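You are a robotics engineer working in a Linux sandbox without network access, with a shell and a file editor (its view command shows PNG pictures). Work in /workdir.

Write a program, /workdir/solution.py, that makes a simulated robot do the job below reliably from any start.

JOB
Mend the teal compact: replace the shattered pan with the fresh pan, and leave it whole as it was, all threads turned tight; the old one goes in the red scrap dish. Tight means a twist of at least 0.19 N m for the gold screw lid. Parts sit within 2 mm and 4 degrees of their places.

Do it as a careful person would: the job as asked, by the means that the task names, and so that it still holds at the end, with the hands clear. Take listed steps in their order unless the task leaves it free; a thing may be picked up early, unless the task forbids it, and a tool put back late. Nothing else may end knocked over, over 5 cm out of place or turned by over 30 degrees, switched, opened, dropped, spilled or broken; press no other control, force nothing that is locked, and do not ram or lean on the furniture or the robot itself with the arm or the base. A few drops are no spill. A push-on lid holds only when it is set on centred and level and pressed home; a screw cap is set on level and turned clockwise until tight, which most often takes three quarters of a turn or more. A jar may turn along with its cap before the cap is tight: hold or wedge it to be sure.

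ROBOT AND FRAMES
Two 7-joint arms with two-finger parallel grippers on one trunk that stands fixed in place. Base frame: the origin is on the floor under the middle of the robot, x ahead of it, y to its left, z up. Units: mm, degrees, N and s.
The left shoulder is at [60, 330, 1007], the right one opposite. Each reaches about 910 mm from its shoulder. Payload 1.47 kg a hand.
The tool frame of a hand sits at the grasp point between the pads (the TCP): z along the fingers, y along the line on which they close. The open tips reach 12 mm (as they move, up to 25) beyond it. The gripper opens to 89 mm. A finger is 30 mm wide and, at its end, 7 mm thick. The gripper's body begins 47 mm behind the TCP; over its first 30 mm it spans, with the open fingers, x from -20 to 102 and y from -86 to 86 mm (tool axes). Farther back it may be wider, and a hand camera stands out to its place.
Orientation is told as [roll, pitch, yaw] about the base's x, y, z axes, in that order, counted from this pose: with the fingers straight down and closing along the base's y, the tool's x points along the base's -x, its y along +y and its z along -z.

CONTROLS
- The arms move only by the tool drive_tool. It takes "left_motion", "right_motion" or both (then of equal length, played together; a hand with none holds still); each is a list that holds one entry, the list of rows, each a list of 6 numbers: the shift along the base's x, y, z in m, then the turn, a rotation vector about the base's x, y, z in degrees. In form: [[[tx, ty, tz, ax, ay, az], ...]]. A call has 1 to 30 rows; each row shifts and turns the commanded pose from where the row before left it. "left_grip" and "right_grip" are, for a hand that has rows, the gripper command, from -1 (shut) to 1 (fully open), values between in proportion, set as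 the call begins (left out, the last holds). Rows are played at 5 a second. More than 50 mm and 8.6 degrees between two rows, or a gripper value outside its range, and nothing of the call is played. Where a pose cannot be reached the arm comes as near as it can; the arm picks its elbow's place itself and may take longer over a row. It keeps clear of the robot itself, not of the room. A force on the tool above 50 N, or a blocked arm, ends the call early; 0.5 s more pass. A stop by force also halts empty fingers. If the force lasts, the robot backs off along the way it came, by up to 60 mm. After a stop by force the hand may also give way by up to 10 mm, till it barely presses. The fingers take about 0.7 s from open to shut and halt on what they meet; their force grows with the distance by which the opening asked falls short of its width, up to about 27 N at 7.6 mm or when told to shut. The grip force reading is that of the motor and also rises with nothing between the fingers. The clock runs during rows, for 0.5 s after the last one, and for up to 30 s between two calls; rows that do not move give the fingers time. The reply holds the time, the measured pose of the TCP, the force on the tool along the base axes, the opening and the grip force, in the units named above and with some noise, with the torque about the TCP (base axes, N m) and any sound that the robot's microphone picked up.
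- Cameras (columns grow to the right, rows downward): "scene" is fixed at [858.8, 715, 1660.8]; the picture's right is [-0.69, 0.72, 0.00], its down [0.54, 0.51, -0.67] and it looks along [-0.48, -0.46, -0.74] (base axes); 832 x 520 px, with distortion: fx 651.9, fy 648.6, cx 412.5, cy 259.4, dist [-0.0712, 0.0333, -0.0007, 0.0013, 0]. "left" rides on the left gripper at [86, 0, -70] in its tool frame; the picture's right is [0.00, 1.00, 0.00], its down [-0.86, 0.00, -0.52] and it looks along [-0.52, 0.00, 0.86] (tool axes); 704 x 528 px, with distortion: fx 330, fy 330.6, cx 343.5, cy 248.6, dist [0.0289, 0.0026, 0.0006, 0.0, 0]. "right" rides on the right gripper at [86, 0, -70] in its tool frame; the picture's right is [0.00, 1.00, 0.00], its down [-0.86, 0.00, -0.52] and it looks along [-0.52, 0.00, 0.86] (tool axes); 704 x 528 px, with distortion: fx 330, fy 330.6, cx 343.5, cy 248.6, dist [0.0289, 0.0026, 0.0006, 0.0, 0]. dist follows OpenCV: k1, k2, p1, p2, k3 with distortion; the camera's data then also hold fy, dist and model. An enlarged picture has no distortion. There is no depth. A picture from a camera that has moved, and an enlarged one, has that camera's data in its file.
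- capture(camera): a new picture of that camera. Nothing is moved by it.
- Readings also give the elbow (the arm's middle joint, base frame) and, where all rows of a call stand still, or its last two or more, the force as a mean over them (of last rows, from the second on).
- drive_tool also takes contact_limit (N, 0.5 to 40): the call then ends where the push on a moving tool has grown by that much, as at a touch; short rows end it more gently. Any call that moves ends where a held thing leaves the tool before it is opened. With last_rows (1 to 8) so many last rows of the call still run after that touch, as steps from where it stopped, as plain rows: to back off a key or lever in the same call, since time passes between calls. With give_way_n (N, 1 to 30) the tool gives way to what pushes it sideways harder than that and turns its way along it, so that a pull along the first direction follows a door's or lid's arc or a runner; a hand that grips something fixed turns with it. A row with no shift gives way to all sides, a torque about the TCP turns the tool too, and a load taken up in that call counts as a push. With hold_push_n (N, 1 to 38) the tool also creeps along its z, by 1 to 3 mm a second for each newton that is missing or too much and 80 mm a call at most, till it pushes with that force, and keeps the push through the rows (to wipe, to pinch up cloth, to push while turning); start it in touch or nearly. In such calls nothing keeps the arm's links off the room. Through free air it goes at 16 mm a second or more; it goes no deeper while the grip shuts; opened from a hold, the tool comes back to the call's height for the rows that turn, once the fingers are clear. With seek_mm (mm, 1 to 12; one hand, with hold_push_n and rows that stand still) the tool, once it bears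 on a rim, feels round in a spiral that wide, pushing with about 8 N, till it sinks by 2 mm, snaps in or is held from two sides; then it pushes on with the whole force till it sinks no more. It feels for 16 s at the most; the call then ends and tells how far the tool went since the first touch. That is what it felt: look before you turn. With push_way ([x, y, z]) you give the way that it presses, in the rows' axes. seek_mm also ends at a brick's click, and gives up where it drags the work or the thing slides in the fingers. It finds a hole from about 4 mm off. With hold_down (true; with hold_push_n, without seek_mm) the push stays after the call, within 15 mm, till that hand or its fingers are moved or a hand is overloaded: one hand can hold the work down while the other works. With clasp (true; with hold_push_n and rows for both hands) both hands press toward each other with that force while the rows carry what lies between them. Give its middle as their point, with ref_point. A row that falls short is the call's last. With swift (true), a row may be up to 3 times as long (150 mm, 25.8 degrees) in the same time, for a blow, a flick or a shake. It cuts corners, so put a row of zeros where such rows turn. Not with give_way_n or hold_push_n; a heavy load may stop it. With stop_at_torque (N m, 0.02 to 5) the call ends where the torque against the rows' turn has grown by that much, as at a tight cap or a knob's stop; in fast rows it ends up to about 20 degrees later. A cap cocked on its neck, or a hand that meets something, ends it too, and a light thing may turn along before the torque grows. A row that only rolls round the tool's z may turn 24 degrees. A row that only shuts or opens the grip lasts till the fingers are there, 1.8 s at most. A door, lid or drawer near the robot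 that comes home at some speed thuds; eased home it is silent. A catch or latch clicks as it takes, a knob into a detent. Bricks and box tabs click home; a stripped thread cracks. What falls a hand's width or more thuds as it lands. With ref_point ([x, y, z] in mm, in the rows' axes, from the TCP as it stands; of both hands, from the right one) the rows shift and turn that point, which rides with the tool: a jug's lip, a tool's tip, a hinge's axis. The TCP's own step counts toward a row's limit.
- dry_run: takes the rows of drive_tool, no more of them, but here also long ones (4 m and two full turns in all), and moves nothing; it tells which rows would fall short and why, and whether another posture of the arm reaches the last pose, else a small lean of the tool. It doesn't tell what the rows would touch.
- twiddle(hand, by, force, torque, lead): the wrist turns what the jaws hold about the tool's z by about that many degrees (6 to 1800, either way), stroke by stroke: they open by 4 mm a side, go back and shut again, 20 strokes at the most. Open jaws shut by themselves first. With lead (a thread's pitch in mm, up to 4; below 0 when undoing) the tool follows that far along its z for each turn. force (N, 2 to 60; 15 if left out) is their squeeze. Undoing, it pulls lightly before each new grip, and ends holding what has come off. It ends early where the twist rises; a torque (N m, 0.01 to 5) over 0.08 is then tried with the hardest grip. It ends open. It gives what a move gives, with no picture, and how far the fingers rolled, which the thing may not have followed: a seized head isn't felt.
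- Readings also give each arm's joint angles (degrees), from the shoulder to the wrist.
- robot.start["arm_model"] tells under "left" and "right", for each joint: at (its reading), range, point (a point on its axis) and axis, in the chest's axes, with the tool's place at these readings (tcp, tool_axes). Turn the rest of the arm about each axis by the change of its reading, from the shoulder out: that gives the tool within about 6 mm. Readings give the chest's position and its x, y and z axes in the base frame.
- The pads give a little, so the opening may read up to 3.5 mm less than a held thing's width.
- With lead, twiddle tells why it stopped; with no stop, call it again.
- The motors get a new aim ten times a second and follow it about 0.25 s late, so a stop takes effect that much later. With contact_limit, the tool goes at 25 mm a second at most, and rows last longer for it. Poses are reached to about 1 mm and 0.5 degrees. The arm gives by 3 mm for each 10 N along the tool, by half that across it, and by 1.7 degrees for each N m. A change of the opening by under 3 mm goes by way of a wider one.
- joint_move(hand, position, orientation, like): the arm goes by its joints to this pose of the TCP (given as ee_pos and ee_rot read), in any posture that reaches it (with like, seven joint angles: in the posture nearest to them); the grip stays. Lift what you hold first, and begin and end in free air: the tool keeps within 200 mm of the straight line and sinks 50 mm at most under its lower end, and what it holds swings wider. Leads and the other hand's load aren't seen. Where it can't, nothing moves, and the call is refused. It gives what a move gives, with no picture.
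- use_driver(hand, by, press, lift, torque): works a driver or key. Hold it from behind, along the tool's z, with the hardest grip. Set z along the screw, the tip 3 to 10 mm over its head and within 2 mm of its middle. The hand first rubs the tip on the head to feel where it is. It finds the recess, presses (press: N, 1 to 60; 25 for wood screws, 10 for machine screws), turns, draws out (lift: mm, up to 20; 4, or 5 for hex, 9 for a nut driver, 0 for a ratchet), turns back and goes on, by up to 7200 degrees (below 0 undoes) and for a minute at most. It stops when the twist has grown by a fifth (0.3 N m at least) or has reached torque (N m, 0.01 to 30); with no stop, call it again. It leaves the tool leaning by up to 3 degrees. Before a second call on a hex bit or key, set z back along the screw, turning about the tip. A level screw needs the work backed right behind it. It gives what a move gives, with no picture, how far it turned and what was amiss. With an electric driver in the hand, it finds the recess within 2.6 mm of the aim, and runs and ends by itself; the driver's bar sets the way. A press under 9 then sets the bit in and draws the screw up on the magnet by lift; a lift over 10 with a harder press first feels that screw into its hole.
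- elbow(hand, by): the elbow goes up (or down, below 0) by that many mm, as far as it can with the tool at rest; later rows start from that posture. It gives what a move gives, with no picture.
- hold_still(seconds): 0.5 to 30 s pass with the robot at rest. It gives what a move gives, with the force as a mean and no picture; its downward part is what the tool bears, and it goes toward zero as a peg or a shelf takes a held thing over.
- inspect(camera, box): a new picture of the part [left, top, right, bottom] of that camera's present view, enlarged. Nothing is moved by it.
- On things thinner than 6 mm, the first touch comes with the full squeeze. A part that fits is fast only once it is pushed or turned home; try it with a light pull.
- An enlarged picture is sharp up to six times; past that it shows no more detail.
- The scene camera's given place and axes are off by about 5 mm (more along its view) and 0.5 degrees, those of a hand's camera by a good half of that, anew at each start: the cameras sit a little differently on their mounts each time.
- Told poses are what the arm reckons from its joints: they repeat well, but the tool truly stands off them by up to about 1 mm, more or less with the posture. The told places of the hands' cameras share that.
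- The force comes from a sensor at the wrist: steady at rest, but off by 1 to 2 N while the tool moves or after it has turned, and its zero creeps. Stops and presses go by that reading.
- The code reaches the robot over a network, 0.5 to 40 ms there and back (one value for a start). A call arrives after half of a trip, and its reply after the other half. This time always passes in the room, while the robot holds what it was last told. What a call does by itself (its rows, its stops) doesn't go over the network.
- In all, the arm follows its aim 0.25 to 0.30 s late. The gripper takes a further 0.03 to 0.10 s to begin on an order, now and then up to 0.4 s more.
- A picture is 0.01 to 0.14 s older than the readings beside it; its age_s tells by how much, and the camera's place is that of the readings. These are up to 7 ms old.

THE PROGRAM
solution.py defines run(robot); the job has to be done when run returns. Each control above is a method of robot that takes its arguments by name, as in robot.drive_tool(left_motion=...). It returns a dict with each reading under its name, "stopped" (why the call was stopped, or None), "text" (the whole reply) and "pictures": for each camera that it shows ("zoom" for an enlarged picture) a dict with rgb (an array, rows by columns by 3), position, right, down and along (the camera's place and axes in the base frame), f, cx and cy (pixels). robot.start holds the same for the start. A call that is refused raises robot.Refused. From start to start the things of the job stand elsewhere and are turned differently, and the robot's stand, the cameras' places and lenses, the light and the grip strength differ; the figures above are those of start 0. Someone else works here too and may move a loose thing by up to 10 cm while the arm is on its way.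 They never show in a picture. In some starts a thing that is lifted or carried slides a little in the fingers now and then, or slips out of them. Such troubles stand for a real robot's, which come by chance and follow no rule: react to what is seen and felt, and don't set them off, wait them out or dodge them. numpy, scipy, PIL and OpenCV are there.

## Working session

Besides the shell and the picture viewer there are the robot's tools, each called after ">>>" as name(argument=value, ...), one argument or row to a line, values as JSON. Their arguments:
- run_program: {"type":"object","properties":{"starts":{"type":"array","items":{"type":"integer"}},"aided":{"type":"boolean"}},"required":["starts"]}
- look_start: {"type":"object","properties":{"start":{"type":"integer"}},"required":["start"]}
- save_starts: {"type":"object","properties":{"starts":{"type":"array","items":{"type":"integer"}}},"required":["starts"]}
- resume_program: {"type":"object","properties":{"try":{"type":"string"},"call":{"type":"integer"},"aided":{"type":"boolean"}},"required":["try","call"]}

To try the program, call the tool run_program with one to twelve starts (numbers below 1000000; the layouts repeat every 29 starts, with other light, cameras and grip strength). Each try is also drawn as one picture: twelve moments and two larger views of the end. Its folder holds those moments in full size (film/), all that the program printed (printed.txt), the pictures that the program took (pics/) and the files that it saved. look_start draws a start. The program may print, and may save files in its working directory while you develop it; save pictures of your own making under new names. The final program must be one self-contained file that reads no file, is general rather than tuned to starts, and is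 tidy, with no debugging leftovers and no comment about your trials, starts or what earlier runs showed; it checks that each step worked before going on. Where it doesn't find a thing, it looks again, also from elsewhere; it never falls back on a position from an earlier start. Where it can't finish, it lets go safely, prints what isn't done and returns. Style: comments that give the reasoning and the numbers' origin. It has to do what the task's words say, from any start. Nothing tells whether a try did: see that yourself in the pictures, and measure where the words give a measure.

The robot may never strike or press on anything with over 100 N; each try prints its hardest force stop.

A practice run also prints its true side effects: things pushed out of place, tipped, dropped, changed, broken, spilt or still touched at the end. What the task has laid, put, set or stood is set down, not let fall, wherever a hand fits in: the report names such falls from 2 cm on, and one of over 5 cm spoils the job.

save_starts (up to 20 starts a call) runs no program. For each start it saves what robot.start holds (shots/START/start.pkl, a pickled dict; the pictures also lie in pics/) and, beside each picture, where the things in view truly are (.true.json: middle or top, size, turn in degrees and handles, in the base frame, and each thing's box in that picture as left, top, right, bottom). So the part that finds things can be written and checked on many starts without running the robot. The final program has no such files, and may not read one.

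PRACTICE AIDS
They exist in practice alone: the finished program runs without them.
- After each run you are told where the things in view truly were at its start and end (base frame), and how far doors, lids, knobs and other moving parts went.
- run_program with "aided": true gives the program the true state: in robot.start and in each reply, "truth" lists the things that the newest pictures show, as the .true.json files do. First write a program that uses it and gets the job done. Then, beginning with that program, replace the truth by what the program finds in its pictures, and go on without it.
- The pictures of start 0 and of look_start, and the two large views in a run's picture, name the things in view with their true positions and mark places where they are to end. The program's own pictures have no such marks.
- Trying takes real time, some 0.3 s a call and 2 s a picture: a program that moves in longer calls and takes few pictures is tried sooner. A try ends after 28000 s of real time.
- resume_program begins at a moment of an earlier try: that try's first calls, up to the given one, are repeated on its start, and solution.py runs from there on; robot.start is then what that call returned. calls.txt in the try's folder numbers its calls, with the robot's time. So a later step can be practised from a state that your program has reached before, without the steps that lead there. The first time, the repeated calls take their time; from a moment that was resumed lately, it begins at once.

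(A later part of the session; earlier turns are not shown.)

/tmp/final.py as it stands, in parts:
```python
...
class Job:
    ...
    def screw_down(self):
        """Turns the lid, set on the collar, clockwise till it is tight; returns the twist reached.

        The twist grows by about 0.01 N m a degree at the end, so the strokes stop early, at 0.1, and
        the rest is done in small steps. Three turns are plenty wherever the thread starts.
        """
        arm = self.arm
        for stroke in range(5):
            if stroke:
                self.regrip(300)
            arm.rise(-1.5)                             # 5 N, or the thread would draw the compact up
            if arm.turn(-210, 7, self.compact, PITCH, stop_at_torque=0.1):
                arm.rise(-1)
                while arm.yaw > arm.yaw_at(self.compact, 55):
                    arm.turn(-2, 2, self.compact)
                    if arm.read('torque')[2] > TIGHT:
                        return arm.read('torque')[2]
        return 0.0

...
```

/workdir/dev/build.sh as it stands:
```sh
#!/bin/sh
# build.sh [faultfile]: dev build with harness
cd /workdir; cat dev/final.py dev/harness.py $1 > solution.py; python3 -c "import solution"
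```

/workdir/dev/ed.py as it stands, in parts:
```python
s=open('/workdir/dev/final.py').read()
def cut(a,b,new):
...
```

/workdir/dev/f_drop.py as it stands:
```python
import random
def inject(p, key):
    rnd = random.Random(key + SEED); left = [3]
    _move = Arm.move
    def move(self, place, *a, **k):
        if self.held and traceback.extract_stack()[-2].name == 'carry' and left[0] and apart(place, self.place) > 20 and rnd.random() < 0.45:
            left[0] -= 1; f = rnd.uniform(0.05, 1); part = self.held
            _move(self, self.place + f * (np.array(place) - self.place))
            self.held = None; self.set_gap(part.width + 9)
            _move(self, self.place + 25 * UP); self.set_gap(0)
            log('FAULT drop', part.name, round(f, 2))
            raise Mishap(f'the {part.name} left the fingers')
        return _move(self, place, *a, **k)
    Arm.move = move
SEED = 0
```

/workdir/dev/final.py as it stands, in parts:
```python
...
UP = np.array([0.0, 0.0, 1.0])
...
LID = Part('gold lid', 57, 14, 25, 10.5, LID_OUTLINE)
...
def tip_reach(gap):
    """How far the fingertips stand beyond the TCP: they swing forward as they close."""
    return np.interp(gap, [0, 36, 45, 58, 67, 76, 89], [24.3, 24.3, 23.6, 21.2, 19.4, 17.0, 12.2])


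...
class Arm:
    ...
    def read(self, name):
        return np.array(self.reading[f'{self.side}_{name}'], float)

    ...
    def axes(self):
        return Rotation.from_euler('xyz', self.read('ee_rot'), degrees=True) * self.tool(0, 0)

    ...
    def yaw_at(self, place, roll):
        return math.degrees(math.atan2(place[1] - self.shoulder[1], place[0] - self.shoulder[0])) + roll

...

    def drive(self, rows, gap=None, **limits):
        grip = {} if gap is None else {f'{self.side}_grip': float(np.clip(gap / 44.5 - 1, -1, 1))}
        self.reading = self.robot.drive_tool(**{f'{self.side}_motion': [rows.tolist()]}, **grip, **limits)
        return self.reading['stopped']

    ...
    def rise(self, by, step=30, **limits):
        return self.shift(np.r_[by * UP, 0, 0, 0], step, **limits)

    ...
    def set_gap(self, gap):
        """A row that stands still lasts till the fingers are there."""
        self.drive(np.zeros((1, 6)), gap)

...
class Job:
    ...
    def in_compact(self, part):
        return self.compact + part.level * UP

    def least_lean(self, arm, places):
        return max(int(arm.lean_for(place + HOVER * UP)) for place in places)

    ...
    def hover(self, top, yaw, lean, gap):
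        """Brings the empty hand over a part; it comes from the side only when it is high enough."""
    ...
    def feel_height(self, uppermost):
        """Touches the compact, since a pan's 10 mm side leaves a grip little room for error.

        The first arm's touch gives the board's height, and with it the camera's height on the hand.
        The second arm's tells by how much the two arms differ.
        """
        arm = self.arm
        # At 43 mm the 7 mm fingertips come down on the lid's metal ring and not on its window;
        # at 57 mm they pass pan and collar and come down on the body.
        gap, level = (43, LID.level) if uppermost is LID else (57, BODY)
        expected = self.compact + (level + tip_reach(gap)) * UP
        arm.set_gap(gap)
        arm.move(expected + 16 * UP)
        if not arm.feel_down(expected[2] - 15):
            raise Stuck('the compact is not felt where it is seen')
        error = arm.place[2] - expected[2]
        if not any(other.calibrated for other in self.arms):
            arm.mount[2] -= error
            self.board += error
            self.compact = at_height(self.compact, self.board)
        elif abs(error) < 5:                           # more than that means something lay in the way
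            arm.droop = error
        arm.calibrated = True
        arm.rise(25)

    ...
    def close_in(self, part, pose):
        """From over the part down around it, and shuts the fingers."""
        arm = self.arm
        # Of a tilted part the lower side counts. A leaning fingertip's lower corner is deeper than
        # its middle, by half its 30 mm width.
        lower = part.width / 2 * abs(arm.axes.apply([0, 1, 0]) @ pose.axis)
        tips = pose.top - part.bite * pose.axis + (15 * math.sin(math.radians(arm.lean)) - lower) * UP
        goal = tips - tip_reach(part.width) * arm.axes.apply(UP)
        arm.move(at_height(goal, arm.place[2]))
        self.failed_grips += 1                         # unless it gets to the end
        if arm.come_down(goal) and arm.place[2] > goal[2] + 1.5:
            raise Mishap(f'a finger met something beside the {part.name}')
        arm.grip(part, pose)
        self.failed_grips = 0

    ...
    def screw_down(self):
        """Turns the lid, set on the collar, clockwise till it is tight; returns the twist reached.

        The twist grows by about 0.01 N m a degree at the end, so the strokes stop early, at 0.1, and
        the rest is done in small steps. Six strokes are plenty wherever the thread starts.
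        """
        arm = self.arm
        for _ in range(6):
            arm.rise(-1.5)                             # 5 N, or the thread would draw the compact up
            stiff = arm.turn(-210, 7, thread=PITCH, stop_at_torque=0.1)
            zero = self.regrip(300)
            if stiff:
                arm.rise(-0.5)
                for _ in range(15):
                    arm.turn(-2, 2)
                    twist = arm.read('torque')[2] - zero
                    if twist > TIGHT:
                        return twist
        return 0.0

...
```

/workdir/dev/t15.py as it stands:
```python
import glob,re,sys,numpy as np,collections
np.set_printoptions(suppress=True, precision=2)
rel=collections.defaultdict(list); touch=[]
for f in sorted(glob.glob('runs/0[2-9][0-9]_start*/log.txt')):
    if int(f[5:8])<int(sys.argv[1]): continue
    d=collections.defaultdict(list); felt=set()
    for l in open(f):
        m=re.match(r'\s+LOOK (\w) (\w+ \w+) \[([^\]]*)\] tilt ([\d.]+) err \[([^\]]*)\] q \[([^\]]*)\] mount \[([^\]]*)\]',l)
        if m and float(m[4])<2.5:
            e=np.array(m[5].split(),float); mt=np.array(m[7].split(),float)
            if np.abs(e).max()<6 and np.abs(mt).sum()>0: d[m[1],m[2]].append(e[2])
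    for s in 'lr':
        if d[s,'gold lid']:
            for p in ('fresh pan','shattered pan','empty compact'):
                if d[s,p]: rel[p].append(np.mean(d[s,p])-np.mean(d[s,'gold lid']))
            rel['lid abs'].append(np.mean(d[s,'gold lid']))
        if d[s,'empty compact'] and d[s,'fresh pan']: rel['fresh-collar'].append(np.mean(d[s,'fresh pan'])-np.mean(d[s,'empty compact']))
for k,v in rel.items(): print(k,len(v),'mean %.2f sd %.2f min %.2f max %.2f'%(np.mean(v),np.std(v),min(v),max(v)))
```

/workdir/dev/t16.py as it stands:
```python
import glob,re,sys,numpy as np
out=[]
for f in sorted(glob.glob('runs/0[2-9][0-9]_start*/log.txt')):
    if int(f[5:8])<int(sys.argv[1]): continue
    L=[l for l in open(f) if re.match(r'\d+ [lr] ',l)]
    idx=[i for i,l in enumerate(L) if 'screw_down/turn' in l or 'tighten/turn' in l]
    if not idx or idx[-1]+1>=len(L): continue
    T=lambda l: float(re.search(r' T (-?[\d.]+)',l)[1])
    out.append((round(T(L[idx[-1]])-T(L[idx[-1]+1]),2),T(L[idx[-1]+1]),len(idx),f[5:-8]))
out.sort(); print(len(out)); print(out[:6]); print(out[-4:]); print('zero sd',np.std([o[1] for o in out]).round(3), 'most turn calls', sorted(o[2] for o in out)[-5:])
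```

```bash
cd /workdir; grep -E "FELT|feel_height/feel|LOOK . [fse]|fresh_pan/pick_up/close_in|pick_up/close_in/come|close_in/grip|screw_down|let_go/release" runs/039_start47213/log.txt | sed -e 's/stopped in row.*/STOP/' -e 's/close_compact\///' -e 's/take_lid\///' -e 's/ q \[[^]]*\]//' -e "s/ \['.*//" | cut -c1-150 | tail -n 52
```

```text
  LOOK r fresh pan [678.7  65.2 784.8] tilt 0.3 err [ 0.7  0.2 -0.2] mount [ 4.   2.7 -7.8]
37 r close_in/grip/set_gap 55.4 [678.8, -49.4, 806.3] [0.0, 0.2, 94.4] F [-0.1, 0.4, -0.1] T -0.01 gap 56.3
59 r let_go/release/set_gap 84.3 [601.3, -2.4, 794.3] [-0.1, 0.0, -45.9] F [0.0, 0.2, 0.0] T 0.0 gap 70.3
  LOOK r shattered pan [679.2 -50.1 790.5] tilt 0.3 err [ 1.2 -0.1  1.5] mount [ 4.   2.7 -7.8]
71 r pick_up/close_in/come_down 98.1 [678.3, -50.0, 813.3] [0.2, 0.1, 99.2] F [0.0, -0.1, 0.3] T 0.0 gap 57.7  
72 r pick_up/close_in/come_down 99.0 [680.1, -50.4, 809.3] [0.1, 0.1, 99.2] F [0.2, 0.1, 0.2] T 0.0 gap 57.7  
73 r close_in/grip/set_gap 100.6 [680.0, -50.3, 809.1] [0.2, 0.1, 99.3] F [0.1, 0.1, 0.1] T 0.0 gap 43.8
  LOOK r shattered pan [ 667.3 -174.7  805.8] tilt 0.8 err [0.3 0.3 1.8] mount [ 4.   2.7 -7.8]
84 r let_go/release/set_gap 111.7 [666.2, -174.6, 801.7] [0.1, 0.0, 99.2] F [0.0, -0.2, 0.0] T 0.0 gap 57.0  
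  LOOK r shattered pan [ 666.2 -174.2  783.5] tilt 0.4 err [ 1.2 -0.2  1.5] mount [ 4.   2.7 -7.8]
  LOOK l shattered pan None err None mount [0. 0. 0.]
  LOOK l fresh pan None err None mount [0. 0. 0.]
  LOOK l empty compact [675.8 -52.3 777.5] tilt 0.3 err [-2.2 -2.3 -4.5] mount [0. 0. 0.]
  LOOK l empty compact [677.1 -46.1 777.6] tilt 0.4 err [-0.9  3.9 -4.4] mount [0. 0. 0.]
  LOOK l empty compact [683.4 -47.3 777.7] tilt 0.3 err [ 5.4  2.7 -4.3] mount [0. 0. 0.]
108 l feel_height/feel_height/set_gap 135.7 [666.9, -43.4, 836.6] [-0.1, 0.3, 58.5] F [0.2, 0.3, 0.4] T -0.02 gap 56.7  
109 l calibrate/feel_height/feel_height 137.3 [675.2, -47.6, 823.6] [-0.1, -0.4, 58.5] F [0.2, 0.2, 0.1] T -0.02 gap 56.7  
110 l feel_height/feel_down/rise 143.0 [675.9, -47.5, 800.5] [-0.1, -0.4, 58.5] F [0.5, -0.3, 0.7] T 0.01 gap 57.0  STOP
111 l feel_height/feel_down/rise 144.3 [675.8, -47.5, 800.5] [-0.1, -0.4, 58.5] F [0.1, 0.0, 1.0] T -0.01 gap 57.0  STOP
112 l feel_height/feel_height/rise 146.0 [674.7, -47.4, 823.2] [0.0, -0.4, 58.5] F [-0.1, 0.0, 0.1] T -0.01 gap 56.7  
  FELT left empty compact board 769.5 droop -1.4
  LOOK l fresh pan [679.3  65.4 786.4] tilt 0.6 err [1.3 0.4 1.4] mount [ 4.1  1.9 -6. ]
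116 l seat_fresh_pan/pick_up/close_in 151.2 [678.2, 65.8, 826.2] [0.0, 3.0, 152.1] F [0.0, 0.0, 0.0] T -0.05 gap 58.1  
117 l pick_up/close_in/come_down 153.0 [677.6, 66.3, 808.9] [0.0, 3.0, 152.1] F [0.1, 0.0, -0.1] T 0.0 gap 58.1  
118 l pick_up/close_in/come_down 154.0 [678.2, 65.3, 804.6] [0.0, 3.0, 152.1] F [-0.2, 0.0, 0.0] T 0.0 gap 58.1  
119 l close_in/grip/set_gap 155.5 [678.2, 66.5, 804.5] [0.0, 3.0, 152.6] F [-0.3, 0.0, -0.2] T 0.0 gap 43.8
  LOOK l empty compact [679.  -50.6 783. ] tilt 0.8 err [ 1.  -0.6  1. ] mount [ 4.1  1.9 -6. ]
  LOOK l fresh pan [676.8 -49.7 804.8] tilt 0.8 err [0.8 0.3 1.8] mount [ 4.1  1.9 -6. ]
131 l let_go/release/set_gap 166.7 [677.9, -50.7, 808.8] [0.0, 3.0, 152.6] F [0.2, -0.1, 0.2] T 0.0 gap 57.7
  LOOK l fresh pan [679.4 -50.3 790.7] tilt 0.6 err [1.4 0.7 1.7] mount [ 4.1  1.9 -6. ]
142 r pick_up/close_in/come_down 182.4 [601.1, -1.4, 799.1] [0.0, 0.3, 151.4] F [0.0, 0.0, 0.0] T 0.0 gap 71.0  
143 r pick_up/close_in/come_down 183.4 [601.6, -2.9, 794.6] [0.0, 0.3, 151.4] F [0.0, 0.0, -0.3] T 0.0 gap 71.8  
144 r close_in/grip/set_gap 184.9 [601.4, -2.5, 794.7] [-0.2, 0.0, 151.4] F [0.0, -0.2, 0.0] T 0.0 gap 56.3  
  LOOK r fresh pan [679.4 -50.6 791.1] tilt 0.6 err [1.4 0.4 2.1] mount [ 4.   2.7 -7.8]
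156 r screw_down/rise 198.7 [679.5, -50.8, 808.4] [0.1, -0.3, -36.2] F [-1.4, 1.6, 2.1] T -0.02 gap 56.3  
157 r screw_down/turn 206.5 [679.6, -51.0, 806.9] [0.0, -0.4, 114.2] F [-0.5, -1.1, 0.2] T 0.01 gap 56.3
159 r screw_down/regrip 208.2 [679.3, -50.9, 805.9] [-0.1, 0.1, 114.2] F [-0.3, -1.2, -0.2] T -0.01 gap 70.3  
160 r screw_down/regrip/turn 211.0 [678.9, -50.2, 805.6] [0.2, 0.1, -35.4] F [-0.1, 0.2, -0.1] T -0.01 gap 70.3  
161 r screw_down/regrip 211.8 [679.5, -51.4, 807.2] [0.2, 0.0, -35.7] F [-0.1, 0.0, -0.2] T -0.01 gap 70.3  
163 r screw_down/rise 214.3 [679.8, -51.2, 807.6] [-0.1, 0.2, -35.7] F [-1.6, -1.0, 3.2] T 0.01 gap 56.3  
164 r screw_down/turn 218.9 [678.4, -50.9, 806.8] [-0.2, 0.1, -168.1] F [0.1, -1.1, 0.9] T -0.18 gap 56.3
166 r screw_down/regrip 220.7 [679.2, -50.0, 806.3] [-0.2, 0.1, -167.6] F [0.0, -1.5, -0.1] T 0.0 gap 70.7  
167 r screw_down/regrip/turn 222.8 [679.1, -49.8, 805.8] [-0.1, -0.2, -35.7] F [0.0, 0.1, 0.1] T 0.01 gap 70.7  
168 r screw_down/regrip 223.6 [680.0, -50.8, 807.3] [0.1, 0.2, -35.8] F [0.0, 0.1, 0.0] T 0.0 gap 70.7  
170 r screw_down/rise 225.9 [679.9, -51.0, 807.6] [0.1, 0.2, -35.8] F [0.0, 0.0, 2.5] T -0.01 gap 56.3  
171 r screw_down/turn 226.7 [680.0, -51.0, 807.6] [0.1, 0.2, -37.5] F [-0.2, 0.0, 2.7] T 0.08 gap 56.3
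172 r screw_down/turn 227.5 [679.9, -51.0, 807.6] [0.1, 0.2, -39.3] F [0.0, -0.1, 2.6] T 0.21 gap 56.3
173 r screw_down/turn 228.2 [679.9, -51.0, 807.6] [0.1, 0.2, -41.1] F [0.2, -0.5, 2.5] T 0.23 gap 56.3  
174 r screw_down/turn 229.0 [679.9, -51.0, 807.5] [0.1, 0.2, -43.0] F [0.2, -0.3, 2.7] T 0.26 gap 56.3  
175 r screw_down/turn 229.8 [679.8, -51.0, 807.5] [0.1, 0.2, -45.0] F [0.3, -0.4, 2.9] T 0.28 gap 56.3  
176 r let_go/release/set_gap 230.8 [679.8, -51.1, 806.3] [0.1, 0.2, -45.5] F [0.1, -0.1, 0.1] T 0.0 gap 70.3  
  LOOK r shattered pan [ 666.1 -175.   782.9] tilt 1.0 err [1.1 0.  0.9] mount [ 4.   2.7 -7.8]
```

```bash
cd /workdir/dev; python3 - <<'EOF'
p='/workdir/dev/final.py'; s=open(p).read()
def rep(a,b):
    global s
    assert s.count(a)==1,(a,s.count(a)); s=s.replace(a,b)
rep('''    def drive(self, rows, gap=None, **limits):''','''    def tips_at(self, point, gap):
        """The TCP's place that puts the fingertips at a point.

        A leaning fingertip's lower corner is deeper than its middle, by half its 30 mm width.
        """
        return point + 15 * math.sin(math.radians(self.lean)) * UP - tip_reach(gap) * self.axes.apply(UP)

    def drive(self, rows, gap=None, **limits):''')
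rep('''        expected = self.compact + (level + tip_reach(gap)) * UP
        arm.set_gap(gap)
''','''        top = self.in_compact(LID)
        self.hover(top, arm.yaw_at(top, 180), self.least_lean(arm, [top]), gap)
        expected = arm.tips_at(self.compact + level * UP, gap)
''')
rep('''        # Of a tilted part the lower side counts. A leaning fingertip's lower corner is deeper than
        # its middle, by half its 30 mm width.
        lower = part.width / 2 * abs(arm.axes.apply([0, 1, 0]) @ pose.axis)
        tips = pose.top - part.bite * pose.axis + (15 * math.sin(math.radians(arm.lean)) - lower) * UP
        goal = tips - tip_reach(part.width) * arm.axes.apply(UP)
''','''        # Where the part slopes from one finger to the other, its lower side counts.
        lower = part.width / 2 * abs(arm.axes.apply([0, 1, 0]) @ pose.axis)
        goal = arm.tips_at(pose.top - part.bite * pose.axis - lower * UP, part.width)
''')
rep("                arm.rise(-0.5)\n","                arm.rise(-1)\n")
open(p,'w').write(s)
EOF
cd /workdir; sh dev/build.sh
```

```text
(no output)
```

>>> run_program(
  starts=[47213],
  aided=true,
)

```text
start 47213: the program ran to its end; ended at 253 s after 196 calls; force stops 0; side effects: none; picture: runs/040_start47213/film.png
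truly, at the start (base frame, mm): fresh pan middle [678.0, 65.0, 780.0], turned -90.0 degrees; gold screw lid middle [678.0, -50.0, 786.0], turned -90.0 degrees; shattered pan middle [678.0, -50.0, 784.0], turned -90.0 degrees; scrap dish top [666.0, -175.0, 772.0], turned -90.0 degrees; red scrap dish middle [666.0, -175.0, 776.0], turned -90.0 degrees; small work board middle [638.0, -50.0, 767.0], turned -90.0 degrees; teal compact middle [678.0, -50.0, 775.0], turned -90.0 degrees
truly, at the end (base frame, mm): fresh pan middle [678.0, -50.0, 784.0], turned -93.0 degrees; gold screw lid middle [678.0, -50.0, 786.0], turned 150.0 degrees; shattered pan middle [668.0, -176.0, 777.0], turned -89.0 degrees; scrap dish top [666.0, -175.0, 772.0], turned -90.0 degrees; red scrap dish middle [666.0, -175.0, 776.0], turned -90.0 degrees; small work board middle [638.0, -50.0, 767.0], turned -90.0 degrees; teal compact middle [678.0, -50.0, 775.0], turned -91.0 degrees
truly, parts that move: palette lid turns from 0 (shut) to 180 (open) degrees: 180 at the start, 180 to 180 on the way, 180 at the end
The compact is mended; its lid was tightened with 0.29 N m.
```

```bash
cd /workdir; grep -E "FELT|feel_height|LOOK . f|PRINT" runs/040_start47213/log.txt | sed -e 's/stopped in row.*/STOP/' -e 's/ q \[[^]]*\]//' -e "s/ \['.*//" | cut -c1-150; awk '$2=="r"||$2=="l"{print $3}' runs/040_start47213/log.txt | sort | uniq -c | sort -rn | head -4; head -c 300 solution.py | head -2; grep -c harness solution.py
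```

```text
20 r feel_height/feel_height/hover 38.2 [678.1, -50.7, 828.3] [0.3, 0.3, -155.9] F [0.0, -2.5, -0.1] T 0.0 gap 43.0  
21 r calibrate/feel_height/feel_height 39.0 [678.2, -50.2, 825.4] [-0.2, 0.2, -155.8] F [-0.2, -2.6, -0.3] T 0.0 gap 43.0  
22 r feel_height/feel_down/rise 41.5 [678.3, -50.1, 818.0] [-0.1, 0.2, -155.8] F [-0.1, -0.2, 0.7] T 0.0 gap 43.0  STOP
23 r feel_height/feel_down/rise 42.7 [678.3, -50.1, 818.0] [-0.2, 0.2, -155.8] F [-0.2, 0.0, 0.7] T 0.0 gap 43.0  STOP
24 r feel_height/feel_height/rise 43.6 [678.1, -49.9, 842.8] [-0.2, 0.1, -155.8] F [-0.1, 0.0, 0.1] T 0.0 gap 43.0  
  FELT right gold lid board 769.2 droop 0.0
  LOOK r fresh pan [678.8  65.5 784.4] tilt 0.3 err [ 0.8  0.5 -0.6] mount [ 3.9  2.6 -7.3]
  LOOK l fresh pan None err None mount [0. 0. 0.]
108 l feel_height/feel_height/hover 139.6 [676.4, -47.5, 835.2] [0.0, 3.5, 148.7] F [0.1, 0.3, 0.3] T -0.03 gap 56.7  
109 l calibrate/feel_height/feel_height 140.4 [678.0, -49.8, 819.3] [-0.3, 4.2, 148.6] F [0.3, 0.5, 0.3] T -0.05 gap 56.7  
110 l feel_height/feel_down/rise 145.0 [678.5, -50.0, 801.6] [-0.2, 4.2, 148.6] F [0.2, 0.0, 0.8] T 0.0 gap 56.7  STOP
111 l feel_height/feel_down/rise 146.2 [678.4, -49.9, 801.6] [-0.2, 4.2, 148.6] F [-0.3, 0.2, 0.6] T -0.01 gap 56.7  STOP
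112 l feel_height/feel_height/rise 147.8 [678.3, -49.5, 825.4] [-0.3, 4.2, 148.6] F [-0.2, 0.0, -0.1] T 0.0 gap 56.7  
  FELT left empty compact board 769.2 droop -1.0
  LOOK l fresh pan [680.   66.  786.4] tilt 0.6 err [ 1.  -0.   1.4] mount [ 4.1  1.9 -5.7]
  LOOK l fresh pan [679.4 -50.  805.4] tilt 1.5 err [0.4 0.  1.4] mount [ 4.1  1.9 -5.7]
  LOOK l fresh pan [679.8 -50.  790.3] tilt 0.5 err [ 0.8 -0.   1.3] mount [ 4.1  1.9 -5.7]
  LOOK r fresh pan [679.7 -49.6 789.9] tilt 0.6 err [0.7 0.4 0.9] mount [ 3.9  2.6 -7.3]
PRINT The compact is mended; its lid was tightened with 0.29 N m.
     14 gold
      8 set_down/feel_down/rise
      7 close_compact/screw_down/turn
      6 pick_up/close_in/come_down
"""Mend the teal compact.

1
```

```bash
cd /workdir; cp dev/final.py dev/final_v6.py; sed -i 's/^SEED = .*/SEED = 7/' dev/f_drop.py; sh dev/build.sh dev/f_drop.py
```

```text
(no output)
```

>>> run_program(
  starts=[47213,71777,808,2010,2011,303],
  aided=true,
)

```text
start 47213: the program ran to its end; ended at 371 s after 294 calls; force stops 0; side effects: none; picture: runs/041_start47213/film.png
truly, at the start (base frame, mm): fresh pan middle [678.0, 65.0, 780.0], turned -90.0 degrees; gold screw lid middle [678.0, -50.0, 786.0], turned -90.0 degrees; shattered pan middle [678.0, -50.0, 784.0], turned -90.0 degrees; scrap dish top [666.0, -175.0, 772.0], turned -90.0 degrees; red scrap dish middle [666.0, -175.0, 776.0], turned -90.0 degrees; small work board middle [638.0, -50.0, 767.0], turned -90.0 degrees; teal compact middle [678.0, -50.0, 775.0], turned -90.0 degrees
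truly, at the end (base frame, mm): fresh pan middle [678.0, -50.0, 784.0], turned -85.0 degrees; gold screw lid middle [678.0, -50.0, 786.0], turned 141.0 degrees; shattered pan middle [665.0, -177.0, 777.0], turned -90.0 degrees; scrap dish top [666.0, -175.0, 772.0], turned -90.0 degrees; red scrap dish middle [666.0, -175.0, 776.0], turned -90.0 degrees; small work board middle [638.0, -50.0, 767.0], turned -90.0 degrees; teal compact middle [678.0, -50.0, 775.0], turned -91.0 degrees
truly, parts that move: palette lid turns from 0 (shut) to 180 (open) degrees: 180 at the start, 180 to 180 on the way, 180 at the end
While trying to take off the gold lid: the gold lid left the fingers.
While trying to put the shattered pan in the red dish: the shattered pan left the fingers.
While trying to set the fresh pan into the compact: the fresh pan left the fingers.
The compact is mended; its lid was tightened with 0.29 N m.

start 71777: the program ran to its end; ended at 294 s after 262 calls; force stops 0; side effects: none; picture: runs/041_start71777/film.png
truly, at the start (base frame, mm): fresh pan middle [628.0, 65.0, 780.0], turned -90.0 degrees; gold screw lid middle [628.0, -50.0, 786.0], turned -90.0 degrees; shattered pan middle [628.0, -50.0, 784.0], turned -90.0 degrees; scrap dish top [616.0, -175.0, 772.0], turned -90.0 degrees; red scrap dish middle [616.0, -175.0, 776.0], turned -90.0 degrees; small work board middle [588.0, -50.0, 767.0], turned -90.0 degrees; teal compact middle [628.0, -50.0, 775.0], turned -90.0 degrees
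truly, at the end (base frame, mm): fresh pan middle [629.0, -51.0, 784.0], turned -89.0 degrees; gold screw lid middle [629.0, -51.0, 786.0], turned 167.0 degrees; shattered pan middle [619.0, -175.0, 777.0], turned -89.0 degrees; scrap dish top [617.0, -176.0, 772.0], turned -90.0 degrees; red scrap dish middle [617.0, -176.0, 776.0], turned -90.0 degrees; small work board middle [589.0, -51.0, 767.0], turned -90.0 degrees; teal compact middle [629.0, -51.0, 775.0], turned -91.0 degrees
truly, parts that move: palette lid turns from 0 (shut) to 180 (open) degrees: 180 at the start, 180 to 180 on the way, 180 at the end
While trying to set the fresh pan into the compact: the fresh pan left the fingers.
While trying to set the fresh pan into the compact: the fresh pan left the fingers.
While trying to set the fresh pan into the compact: the fresh pan left the fingers.
The compact is mended; its lid was tightened with 0.29 N m.

start 808: the program ran to its end; ended at 303 s after 250 calls; force stops 0; side effects: none; picture: runs/041_start808/film.png
truly, at the start (base frame, mm): fresh pan middle [678.0, 115.0, 780.0], turned -90.0 degrees; gold screw lid middle [678.0, 0.0, 786.0], turned -90.0 degrees; shattered pan middle [678.0, 0.0, 784.0], turned -90.0 degrees; scrap dish top [666.0, -125.0, 772.0], turned -90.0 degrees; small work board middle [638.0, 0.0, 767.0], turned -90.0 degrees; teal compact middle [678.0, 0.0, 775.0], turned -90.0 degrees; red scrap dish middle [666.0, -125.0, 776.0], turned -90.0 degrees
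truly, at the end (base frame, mm): fresh pan middle [679.0, 0.0, 784.0], turned -92.0 degrees; gold screw lid middle [679.0, 0.0, 786.0], turned 116.0 degrees; shattered pan middle [667.0, -127.0, 777.0], turned -75.0 degrees; scrap dish top [666.0, -125.0, 772.0], turned -90.0 degrees; red scrap dish middle [666.0, -125.0, 776.0], turned -90.0 degrees
truly, parts that move: palette lid turns from 0 (shut) to 180 (open) degrees: 180 at the start, 180 to 180 on the way, 180 at the end
While trying to take off the gold lid: the gold lid left the fingers.
While trying to put the shattered pan in the red dish: the shattered pan left the fingers.
While trying to put the shattered pan in the red dish: the shattered pan left the fingers.
The compact is mended; its lid was tightened with 0.29 N m.

start 2010: the program ran to its end; ended at 300 s after 255 calls; force stops 0; side effects: none; picture: runs/041_start2010/film.png
truly, at the start (base frame, mm): fresh pan middle [628.0, 165.0, 780.0], turned -90.0 degrees; gold screw lid middle [628.0, 50.0, 786.0], turned -90.0 degrees; shattered pan middle [628.0, 50.0, 784.0], turned -90.0 degrees; scrap dish top [616.0, -75.0, 772.0], turned -90.0 degrees; small work board middle [588.0, 50.0, 767.0], turned -90.0 degrees; teal compact middle [628.0, 50.0, 775.0], turned -90.0 degrees; red scrap dish middle [616.0, -75.0, 776.0], turned -90.0 degrees
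truly, at the end (base frame, mm): fresh pan middle [628.0, 47.0, 784.0], turned -91.0 degrees; gold screw lid middle [628.0, 47.0, 786.0], turned 115.0 degrees; shattered pan middle [617.0, -77.0, 777.0], turned -90.0 degrees; scrap dish top [615.0, -78.0, 772.0], turned -90.0 degrees; red scrap dish middle [615.0, -78.0, 776.0], turned -90.0 degrees; small work board middle [588.0, 47.0, 767.0], turned -90.0 degrees; teal compact middle [628.0, 47.0, 775.0], turned -91.0 degrees
truly, parts that move: palette lid turns from 0 (shut) to 180 (open) degrees: 180 at the start, 180 to 180 on the way, 180 at the end
While trying to put the shattered pan in the red dish: the shattered pan left the fingers.
While trying to put the shattered pan in the red dish: the shattered pan left the fingers.
While trying to put the shattered pan in the red dish: the shattered pan left the fingers.
The compact is mended; its lid was tightened with 0.28 N m.

start 2011: the program ran to its end; ended at 307 s after 258 calls; force stops 0; side effects: none; picture: runs/041_start2011/film.png
truly, at the start (base frame, mm): fresh pan middle [628.0, 115.0, 780.0], turned -90.0 degrees; gold screw lid middle [628.0, 0.0, 786.0], turned -90.0 degrees; shattered pan middle [628.0, 0.0, 784.0], turned -90.0 degrees; scrap dish top [616.0, -125.0, 772.0], turned -90.0 degrees; small work board middle [588.0, 0.0, 767.0], turned -90.0 degrees; red scrap dish middle [616.0, -125.0, 776.0], turned -90.0 degrees; teal compact middle [628.0, 0.0, 775.0], turned -90.0 degrees
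truly, at the end (base frame, mm): fresh pan middle [628.0, 0.0, 784.0], turned -90.0 degrees; gold screw lid middle [628.0, 0.0, 786.0], turned 95.0 degrees; shattered pan middle [611.0, -103.0, 777.0], turned -88.0 degrees; scrap dish top [616.0, -125.0, 772.0], turned -90.0 degrees; red scrap dish middle [616.0, -125.0, 776.0], turned -90.0 degrees; small work board middle [588.0, 0.0, 767.0], turned -90.0 degrees
truly, parts that move: palette lid turns from 0 (shut) to 180 (open) degrees: 180 at the start, 180 to 180 on the way, 180 at the end
While trying to take off the gold lid: the gold lid left the fingers.
While trying to put the shattered pan in the red dish: the shattered pan left the fingers.
While trying to set the fresh pan into the compact: the fresh pan left the fingers.
The compact is mended; its lid was tightened with 0.30 N m.

start 303: the program ran to its end; ended at 255 s after 204 calls; force stops 0; side effects: none; picture: runs/041_start303/film.png
truly, at the start (base frame, mm): fresh pan middle [678.0, 65.0, 780.0], turned -90.0 degrees; gold screw lid middle [678.0, -50.0, 786.0], turned -90.0 degrees; shattered pan middle [678.0, -50.0, 784.0], turned -90.0 degrees; scrap dish top [666.0, -175.0, 772.0], turned -90.0 degrees; small work board middle [638.0, -50.0, 767.0], turned -90.0 degrees; teal compact middle [678.0, -50.0, 775.0], turned -90.0 degrees; red scrap dish middle [666.0, -175.0, 776.0], turned -90.0 degrees
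truly, at the end (base frame, mm): fresh pan middle [678.0, -50.0, 784.0], turned -92.0 degrees; gold screw lid middle [678.0, -50.0, 786.0], turned 159.0 degrees; shattered pan middle [666.0, -159.0, 777.0], turned -91.0 degrees; scrap dish top [665.0, -175.0, 772.0], turned -90.0 degrees; red scrap dish middle [665.0, -175.0, 776.0], turned -90.0 degrees; small work board middle [638.0, -50.0, 767.0], turned -90.0 degrees; teal compact middle [678.0, -50.0, 775.0], turned -91.0 degrees
truly, parts that move: palette lid turns from 0 (shut) to 180 (open) degrees: 180 at the start, 180 to 180 on the way, 180 at the end
While trying to take off the gold lid: the gold lid left the fingers.
While trying to put the shattered pan in the red dish: the shattered pan left the fingers.
While trying to put the shattered pan in the red dish: the shattered pan left the fingers.
The compact is mended; its lid was tightened with 0.29 N m.
```

```bash
cd /workdir; cp dev/final.py solution.py; grep -h FELT runs/041_*/log.txt | awk '{printf "%s/%s %s %s | ", $2,$4,$6,$8}'; echo; python3 dev/t15.py 39; python3 dev/t16.py 39; echo; grep -E "work \[" runs/041_start2010/log.txt | sed -e 's/stopped in row.*/STOP/' -e "s/'fresh[^']*'//" -e "s/'s[hc][ar][ta][^']*'//g" | cut -c1-260; grep -E "screw_down|LOOK . gold|close_compact/set_down" runs/041_start2010/log.txt | tail -n 30 | head -22 | sed -e 's/stopped in row.*/STOP/' -e 's/close_compact\///' -e 's/ q \[.*//' -e "s/'fresh[^']*'//" -e "s/'s[hc][ar][ta][^']*'//g" | cut -c1-200
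```

```text
right/lid 768.7 0.0 | left/compact 768.7 -0.5 | right/lid 767.3 0.0 | left/compact 767.3 2.2 | right/lid 767.1 0.0 | left/compact 767.1 -0.5 | right/lid 769.3 0.0 | left/compact 769.3 -1.1 | right/lid 767.2 0.0 | right/lid 767.7 0.0 | left/compact 767.7 0.5 | 
fresh-collar 9 mean 0.07 sd 0.29 min -0.30 max 0.63
fresh pan 11 mean -0.61 sd 0.64 min -2.00 max 0.36
shattered pan 11 mean -0.29 sd 0.35 min -1.13 max 0.17
lid abs 11 mean 0.19 sd 0.91 min -0.97 max 1.72
empty compact 5 mean -0.00 sd 0.29 min -0.28 max 0.47
8
[(0.28, -0.01, 7, '041_start303'), (0.28, 0.0, 7, '039_start47213'), (0.28, 0.0, 9, '041_start2010'), (0.29, 0.0, 8, '041_start47213'), (0.29, 0.0, 8, '041_start808'), (0.29, 0.01, 24, '041_start71777')]
[(0.29, 0.0, 8, '041_start808'), (0.29, 0.01, 24, '041_start71777'), (0.3, -0.01, 7, '040_start47213'), (0.3, 0.0, 7, '041_start2011')]
zero sd 0.006 most turn calls [7, 8, 8, 9, 24]

222 l close_compact/screw_down/turn 262.1 [628.2, 46.9, 805.6] [0.2, -0.1, 63.8] F [0.5, 2.9, -0.3] T 0.03 gap 56.5 [, 'screw [628.0, 47.0, 787.0] y-104.0 t0', , 'teal [628.0, 47.0, 776.0] y-90.0 t0', 'work [588.0, 47.0, 767.0] y-90.0 t0', ] 
  LOOK r gold lid [621.1  51.  788.6] tilt 0.2 err [-6.9  1.  -4.4]
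  LOOK r gold lid [628.4  57.6 788.1] tilt 0.4 err [ 0.4  7.6 -4.9]
  LOOK r gold lid [628.   50.6 793.9] tilt 0.4 err [-0.   0.6  0.9]
  LOOK r gold lid [564.7 116.  808.1] tilt 0.7 err [-0.3  1.   1.1]
  LOOK r gold lid [564.3 116.6 782.7] tilt 0.3 err [0.3 0.6 0.7]
  LOOK l gold lid None err None
  LOOK l gold lid [564.1 114.8 782.4] tilt 0.2 err [ 0.1 -1.2  0.4]
214 l set_down/carry 246.1 [627.9, 47.0, 819.0] [-0.1, -0.1, -86.3] F [-0.4, -0.2, -0.3] T -0.02 gap 56.5 ['screw [628.0, 47.0, 801.0] y107.0 t0'] 
  LOOK l gold lid [627.8  46.3 809.2] tilt 0.4 err [-0.2 -0.7  1.2]
217 l set_down/come_down 247.6 [628.7, 49.0, 816.0] [0.0, -0.1, -86.4] F [0.2, 0.2, -0.3] T 0.0 gap 56.5 ['screw [628.0, 49.0, 798.0] y107.0 t0'] 
218 l set_down/come_down 248.5 [627.9, 47.7, 809.7] [-0.1, -0.1, -86.4] F [0.0, -0.1, 0.1] T 0.01 gap 56.5 ['screw [628.0, 48.0, 791.0] y107.0 t0'] 
221 l screw_down/rise 251.9 [628.0, 48.2, 807.3] [0.0, -0.2, -86.4] F [-0.5, 1.0, 2.1] T 0.0 gap 56.5  
222 l screw_down/turn 262.1 [628.2, 46.9, 805.6] [0.2, -0.1, 63.8] F [0.5, 2.9, -0.3] T 0.03 gap 56.5 [, 'screw [628.0, 47.0, 787.0] y-104.0 t0', , 'teal [628.0, 47.0, 776.0] y-90.0 t0', 'work [588.0,
224 l screw_down/regrip 263.8 [627.9, 47.2, 805.7] [-0.3, 0.1, 63.8] F [0.0, -0.1, 0.2] T 0.0 gap 70.5  
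225 l screw_down/regrip/turn 266.6 [629.0, 47.7, 805.6] [-0.1, 0.1, -86.5] F [0.0, -0.2, 0.1] T 0.01 gap 70.5  
226 l screw_down/regrip 267.4 [627.1, 47.4, 804.3] [-0.1, 0.1, -86.6] F [-0.1, -0.1, 0.1] T 0.0 gap 70.5  
228 l screw_down/rise 269.6 [627.5, 47.6, 805.5] [0.0, 0.1, -86.5] F [-0.1, 1.4, 3.3] T -0.01 gap 56.5  
229 l screw_down/turn 275.7 [628.5, 46.3, 804.8] [-0.1, 0.3, 146.2] F [1.9, 0.7, 0.4] T -0.09 gap 56.5 [, 'screw [627.0, 47.0, 786.0] y129.0 t0', 'teal [628.0, 47.0, 775.0] y-90.0 t0'] STOP
231 l screw_down/regrip 277.4 [629.0, 47.8, 805.3] [-0.1, 0.4, 146.1] F [-0.1, 0.2, 0.0] T 0.01 gap 70.8  
232 l screw_down/regrip/turn 279.5 [628.5, 47.8, 805.0] [0.2, 0.0, -86.3] F [-0.2, 0.0, 0.0] T 0.0 gap 70.8  
233 l screw_down/regrip 280.3 [628.8, 47.6, 805.6] [-0.1, -0.2, -86.4] F [-0.2, -0.1, -0.2] T 0.0 gap 70.8  
235 l screw_down/rise 282.5 [627.7, 47.1, 805.5] [-0.2, -0.2, -86.4] F [-0.7, 0.6, 1.8] T 0.0 gap 56.5 ['screw [628.0, 47.0, 786.0] y129.0 t0'] 
```

```bash
cd /workdir/dev; python3 - <<'EOF'
p='/workdir/dev/final.py'; s=open(p).read()
a="            arm.rise(-1.5)                             # 5 N, or the thread would draw the compact up\n"
assert s.count(a)==1
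s=s.replace(a,"            arm.rise(-3.5)                             # about 6 N keep the compact down and the board in place\n")
open(p,'w').write(s)
EOF
cd /workdir; awk 'length>116' dev/final.py; sh dev/build.sh
```

```text
(no output)
```

>>> run_program(
  starts=[2010,2007,606,71777],
  aided=true,
)

```text
start 2010: the program ran to its end; ended at 224 s after 183 calls; force stops 0; side effects: none; picture: runs/042_start2010/film.png
truly, at the start (base frame, mm): fresh pan middle [628.0, 165.0, 780.0], turned -90.0 degrees; gold screw lid middle [628.0, 50.0, 786.0], turned -90.0 degrees; shattered pan middle [628.0, 50.0, 784.0], turned -90.0 degrees; scrap dish top [616.0, -75.0, 772.0], turned -90.0 degrees; small work board middle [588.0, 50.0, 767.0], turned -90.0 degrees; teal compact middle [628.0, 50.0, 775.0], turned -90.0 degrees; red scrap dish middle [616.0, -75.0, 776.0], turned -90.0 degrees
truly, at the end (base frame, mm): fresh pan middle [628.0, 49.0, 784.0], turned -92.0 degrees; gold screw lid middle [627.0, 49.0, 786.0], turned 132.0 degrees; shattered pan middle [617.0, -80.0, 777.0], turned -89.0 degrees; scrap dish top [616.0, -76.0, 772.0], turned -90.0 degrees; red scrap dish middle [616.0, -76.0, 776.0], turned -90.0 degrees; small work board middle [587.0, 49.0, 767.0], turned -90.0 degrees; teal compact middle [627.0, 49.0, 775.0], turned -91.0 degrees
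truly, parts that move: palette lid turns from 0 (shut) to 180 (open) degrees: 180 at the start, 180 to 180 on the way, 180 at the end
The compact is mended; its lid was tightened with 0.30 N m.

start 2007: the program ran to its end; ended at 192 s after 161 calls; force stops 0; side effects: none; picture: runs/042_start2007/film.png
truly, at the start (base frame, mm): fresh pan middle [678.0, 215.0, 780.0], turned -90.0 degrees; gold screw lid middle [678.0, 100.0, 786.0], turned -90.0 degrees; shattered pan middle [678.0, 100.0, 784.0], turned -90.0 degrees; scrap dish top [666.0, -25.0, 772.0], turned -90.0 degrees; red scrap dish middle [666.0, -25.0, 776.0], turned -90.0 degrees
truly, at the end (base frame, mm): fresh pan middle [679.0, 100.0, 784.0], turned -92.0 degrees; gold screw lid middle [679.0, 100.0, 786.0], turned 94.0 degrees; shattered pan middle [668.0, -28.0, 777.0], turned -89.0 degrees; scrap dish top [666.0, -25.0, 772.0], turned -90.0 degrees; small work board middle [639.0, 100.0, 767.0], turned -90.0 degrees; teal compact middle [679.0, 100.0, 775.0], turned -91.0 degrees
truly, parts that move: palette lid turns from 0 (shut) to 180 (open) degrees: 180 at the start, 180 to 180 on the way, 180 at the end
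The compact is mended; its lid was tightened with 0.29 N m.

start 606: the program ran to its end; ended at 231 s after 182 calls; force stops 0; side effects: none; picture: runs/042_start606/film.png
truly, at the start (base frame, mm): fresh pan middle [628.0, 165.0, 780.0], turned -90.0 degrees; gold screw lid middle [628.0, 50.0, 786.0], turned -90.0 degrees; shattered pan middle [628.0, 50.0, 784.0], turned -90.0 degrees; scrap dish top [616.0, -75.0, 772.0], turned -90.0 degrees; small work board middle [588.0, 50.0, 767.0], turned -90.0 degrees; teal compact middle [628.0, 50.0, 775.0], turned -90.0 degrees; red scrap dish middle [616.0, -75.0, 776.0], turned -90.0 degrees
truly, at the end (base frame, mm): fresh pan middle [629.0, 50.0, 784.0], turned -91.0 degrees; gold screw lid middle [629.0, 50.0, 786.0], turned 93.0 degrees; shattered pan middle [617.0, -75.0, 777.0], turned -90.0 degrees; scrap dish top [617.0, -75.0, 772.0], turned -90.0 degrees; red scrap dish middle [617.0, -75.0, 776.0], turned -90.0 degrees; small work board middle [589.0, 50.0, 767.0], turned -90.0 degrees; teal compact middle [629.0, 50.0, 775.0], turned -91.0 degrees
truly, parts that move: palette lid turns from 0 (shut) to 180 (open) degrees: 180 at the start, 180 to 180 on the way, 180 at the end
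The compact is mended; its lid was tightened with 0.29 N m.

start 71777: the program ran to its end; ended at 217 s after 181 calls; force stops 0; side effects: none; picture: runs/042_start71777/film.png
truly, at the start (base frame, mm): fresh pan middle [628.0, 65.0, 780.0], turned -90.0 degrees; gold screw lid middle [628.0, -50.0, 786.0], turned -90.0 degrees; shattered pan middle [628.0, -50.0, 784.0], turned -90.0 degrees; scrap dish top [616.0, -175.0, 772.0], turned -90.0 degrees; red scrap dish middle [616.0, -175.0, 776.0], turned -90.0 degrees; small work board middle [588.0, -50.0, 767.0], turned -90.0 degrees; teal compact middle [628.0, -50.0, 775.0], turned -90.0 degrees
truly, at the end (base frame, mm): fresh pan middle [628.0, -51.0, 784.0], turned -91.0 degrees; gold screw lid middle [628.0, -51.0, 786.0], turned 168.0 degrees; shattered pan middle [617.0, -176.0, 777.0], turned -90.0 degrees; scrap dish top [616.0, -176.0, 772.0], turned -90.0 degrees; red scrap dish middle [616.0, -176.0, 776.0], turned -90.0 degrees; small work board middle [588.0, -51.0, 767.0], turned -90.0 degrees; teal compact middle [628.0, -51.0, 775.0], turned -91.0 degrees
truly, parts that move: palette lid turns from 0 (shut) to 180 (open) degrees: 180 at the start, 180 to 180 on the way, 180 at the end
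The compact is mended; its lid was tightened with 0.28 N m.
```

```bash
cd /workdir; cp dev/final.py dev/final_v7.py; cp dev/final.py solution.py; for d in runs/042_*; do grep -E "screw_down/(rise|turn)" $d/log.txt | head -5 | sed -e 's/.*screw_down\/\([a-z]*\).* F \(\[[^]]*\]\) T \([-0-9.]*\).*/\1 \2 \3;/' | tr '\n' ' '; echo; done; cat dev/f_misc.py | head -50
```

```text
rise [-2.2, 1.0, 4.6] 0.01; turn [-0.9, 0.7, 3.9] 0.05; rise [-2.8, 0.9, 5.8] 0.04; turn [-1.0, 0.1, 0.0] -0.02; rise [-1.0, 0.1, 2.1] 0.0; 
rise [0.2, 2.1, 4.4] -0.01; turn [0.3, 3.6, 3.0] 0.03; rise [-1.1, 1.7, 5.6] -0.02; turn [-0.2, 1.9, 0.7] -0.1; rise [-1.0, 0.7, 4.0] 0.0; 
rise [-2.7, 1.4, 4.7] 0.0; turn [-1.7, 3.8, 4.1] 0.05; rise [-2.3, 2.5, 5.3] 0.01; turn [-1.1, 2.4, 0.7] -0.18; rise [-0.6, 0.3, 2.2] -0.01; 
rise [-1.9, -1.4, 4.6] 0.02; turn [-0.9, 1.1, 2.2] 0.1; rise [-3.0, -0.5, 7.3] -0.01; turn [-0.4, 1.7, 1.2] 0.0; rise [-0.8, -0.6, 2.0] 0.0; 
import random
def inject(p, key):
    rnd = random.Random(key + SEED); done = set()
    def once(k):
        if k in done: return False
        done.add(k); return True
    def off(lo, hi):
        a = rnd.uniform(0, 6.28); return rnd.uniform(lo, hi) * np.array([math.cos(a), math.sin(a), 0])
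    _set = Job.set_down
    def set_down(self, place, *a, **k):
        if apart(place, self.compact) < 2 and once(('set', self.arm.held.name)):
            o = off(2.2, 5); place = place + o; log('FAULT offset', self.arm.held.name, o)
        return _set(self, place, *a, **k)
    Job.set_down = set_down
    _turn = Arm.turn
    def turn(self, by, *a, **k):
        if k.get('stop_at_torque', 0) > 0.3 and by > 0 and rnd.random() < 0.4 and once('short'):
            by = by * 0.2; log('FAULT short stroke')
        return _turn(self, by, *a, **k)
    Arm.turn = turn
    _pick = Job.pick_up
    def pick_up(self, part, *a):
        if part is not OLD and once(('wrong', part.name)):
            o = off(40, 100); self.seen[part] = Pose(self.seen[part].top + o, UP); log('FAULT wrong place', part.name, o)
        return _pick(self, part, *a)
    Job.pick_up = pick_up
    _stop = Job.stop_short_of
    _scrap = Job.search_dish
    def search_dish(self):
        _scrap(self)
        if rnd.random() < 0.5 and once('dish'):
            o = off(30, 70); self.dish = self.dish + o; log('FAULT wrong dish', o)
    Job.search_dish = search_dish
SEED = 0
```

```bash
cd /workdir; sed -i 's/^SEED = .*/SEED = 3/' dev/f_misc.py; sh dev/build.sh dev/f_misc.py
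```

```text
(no output)
```

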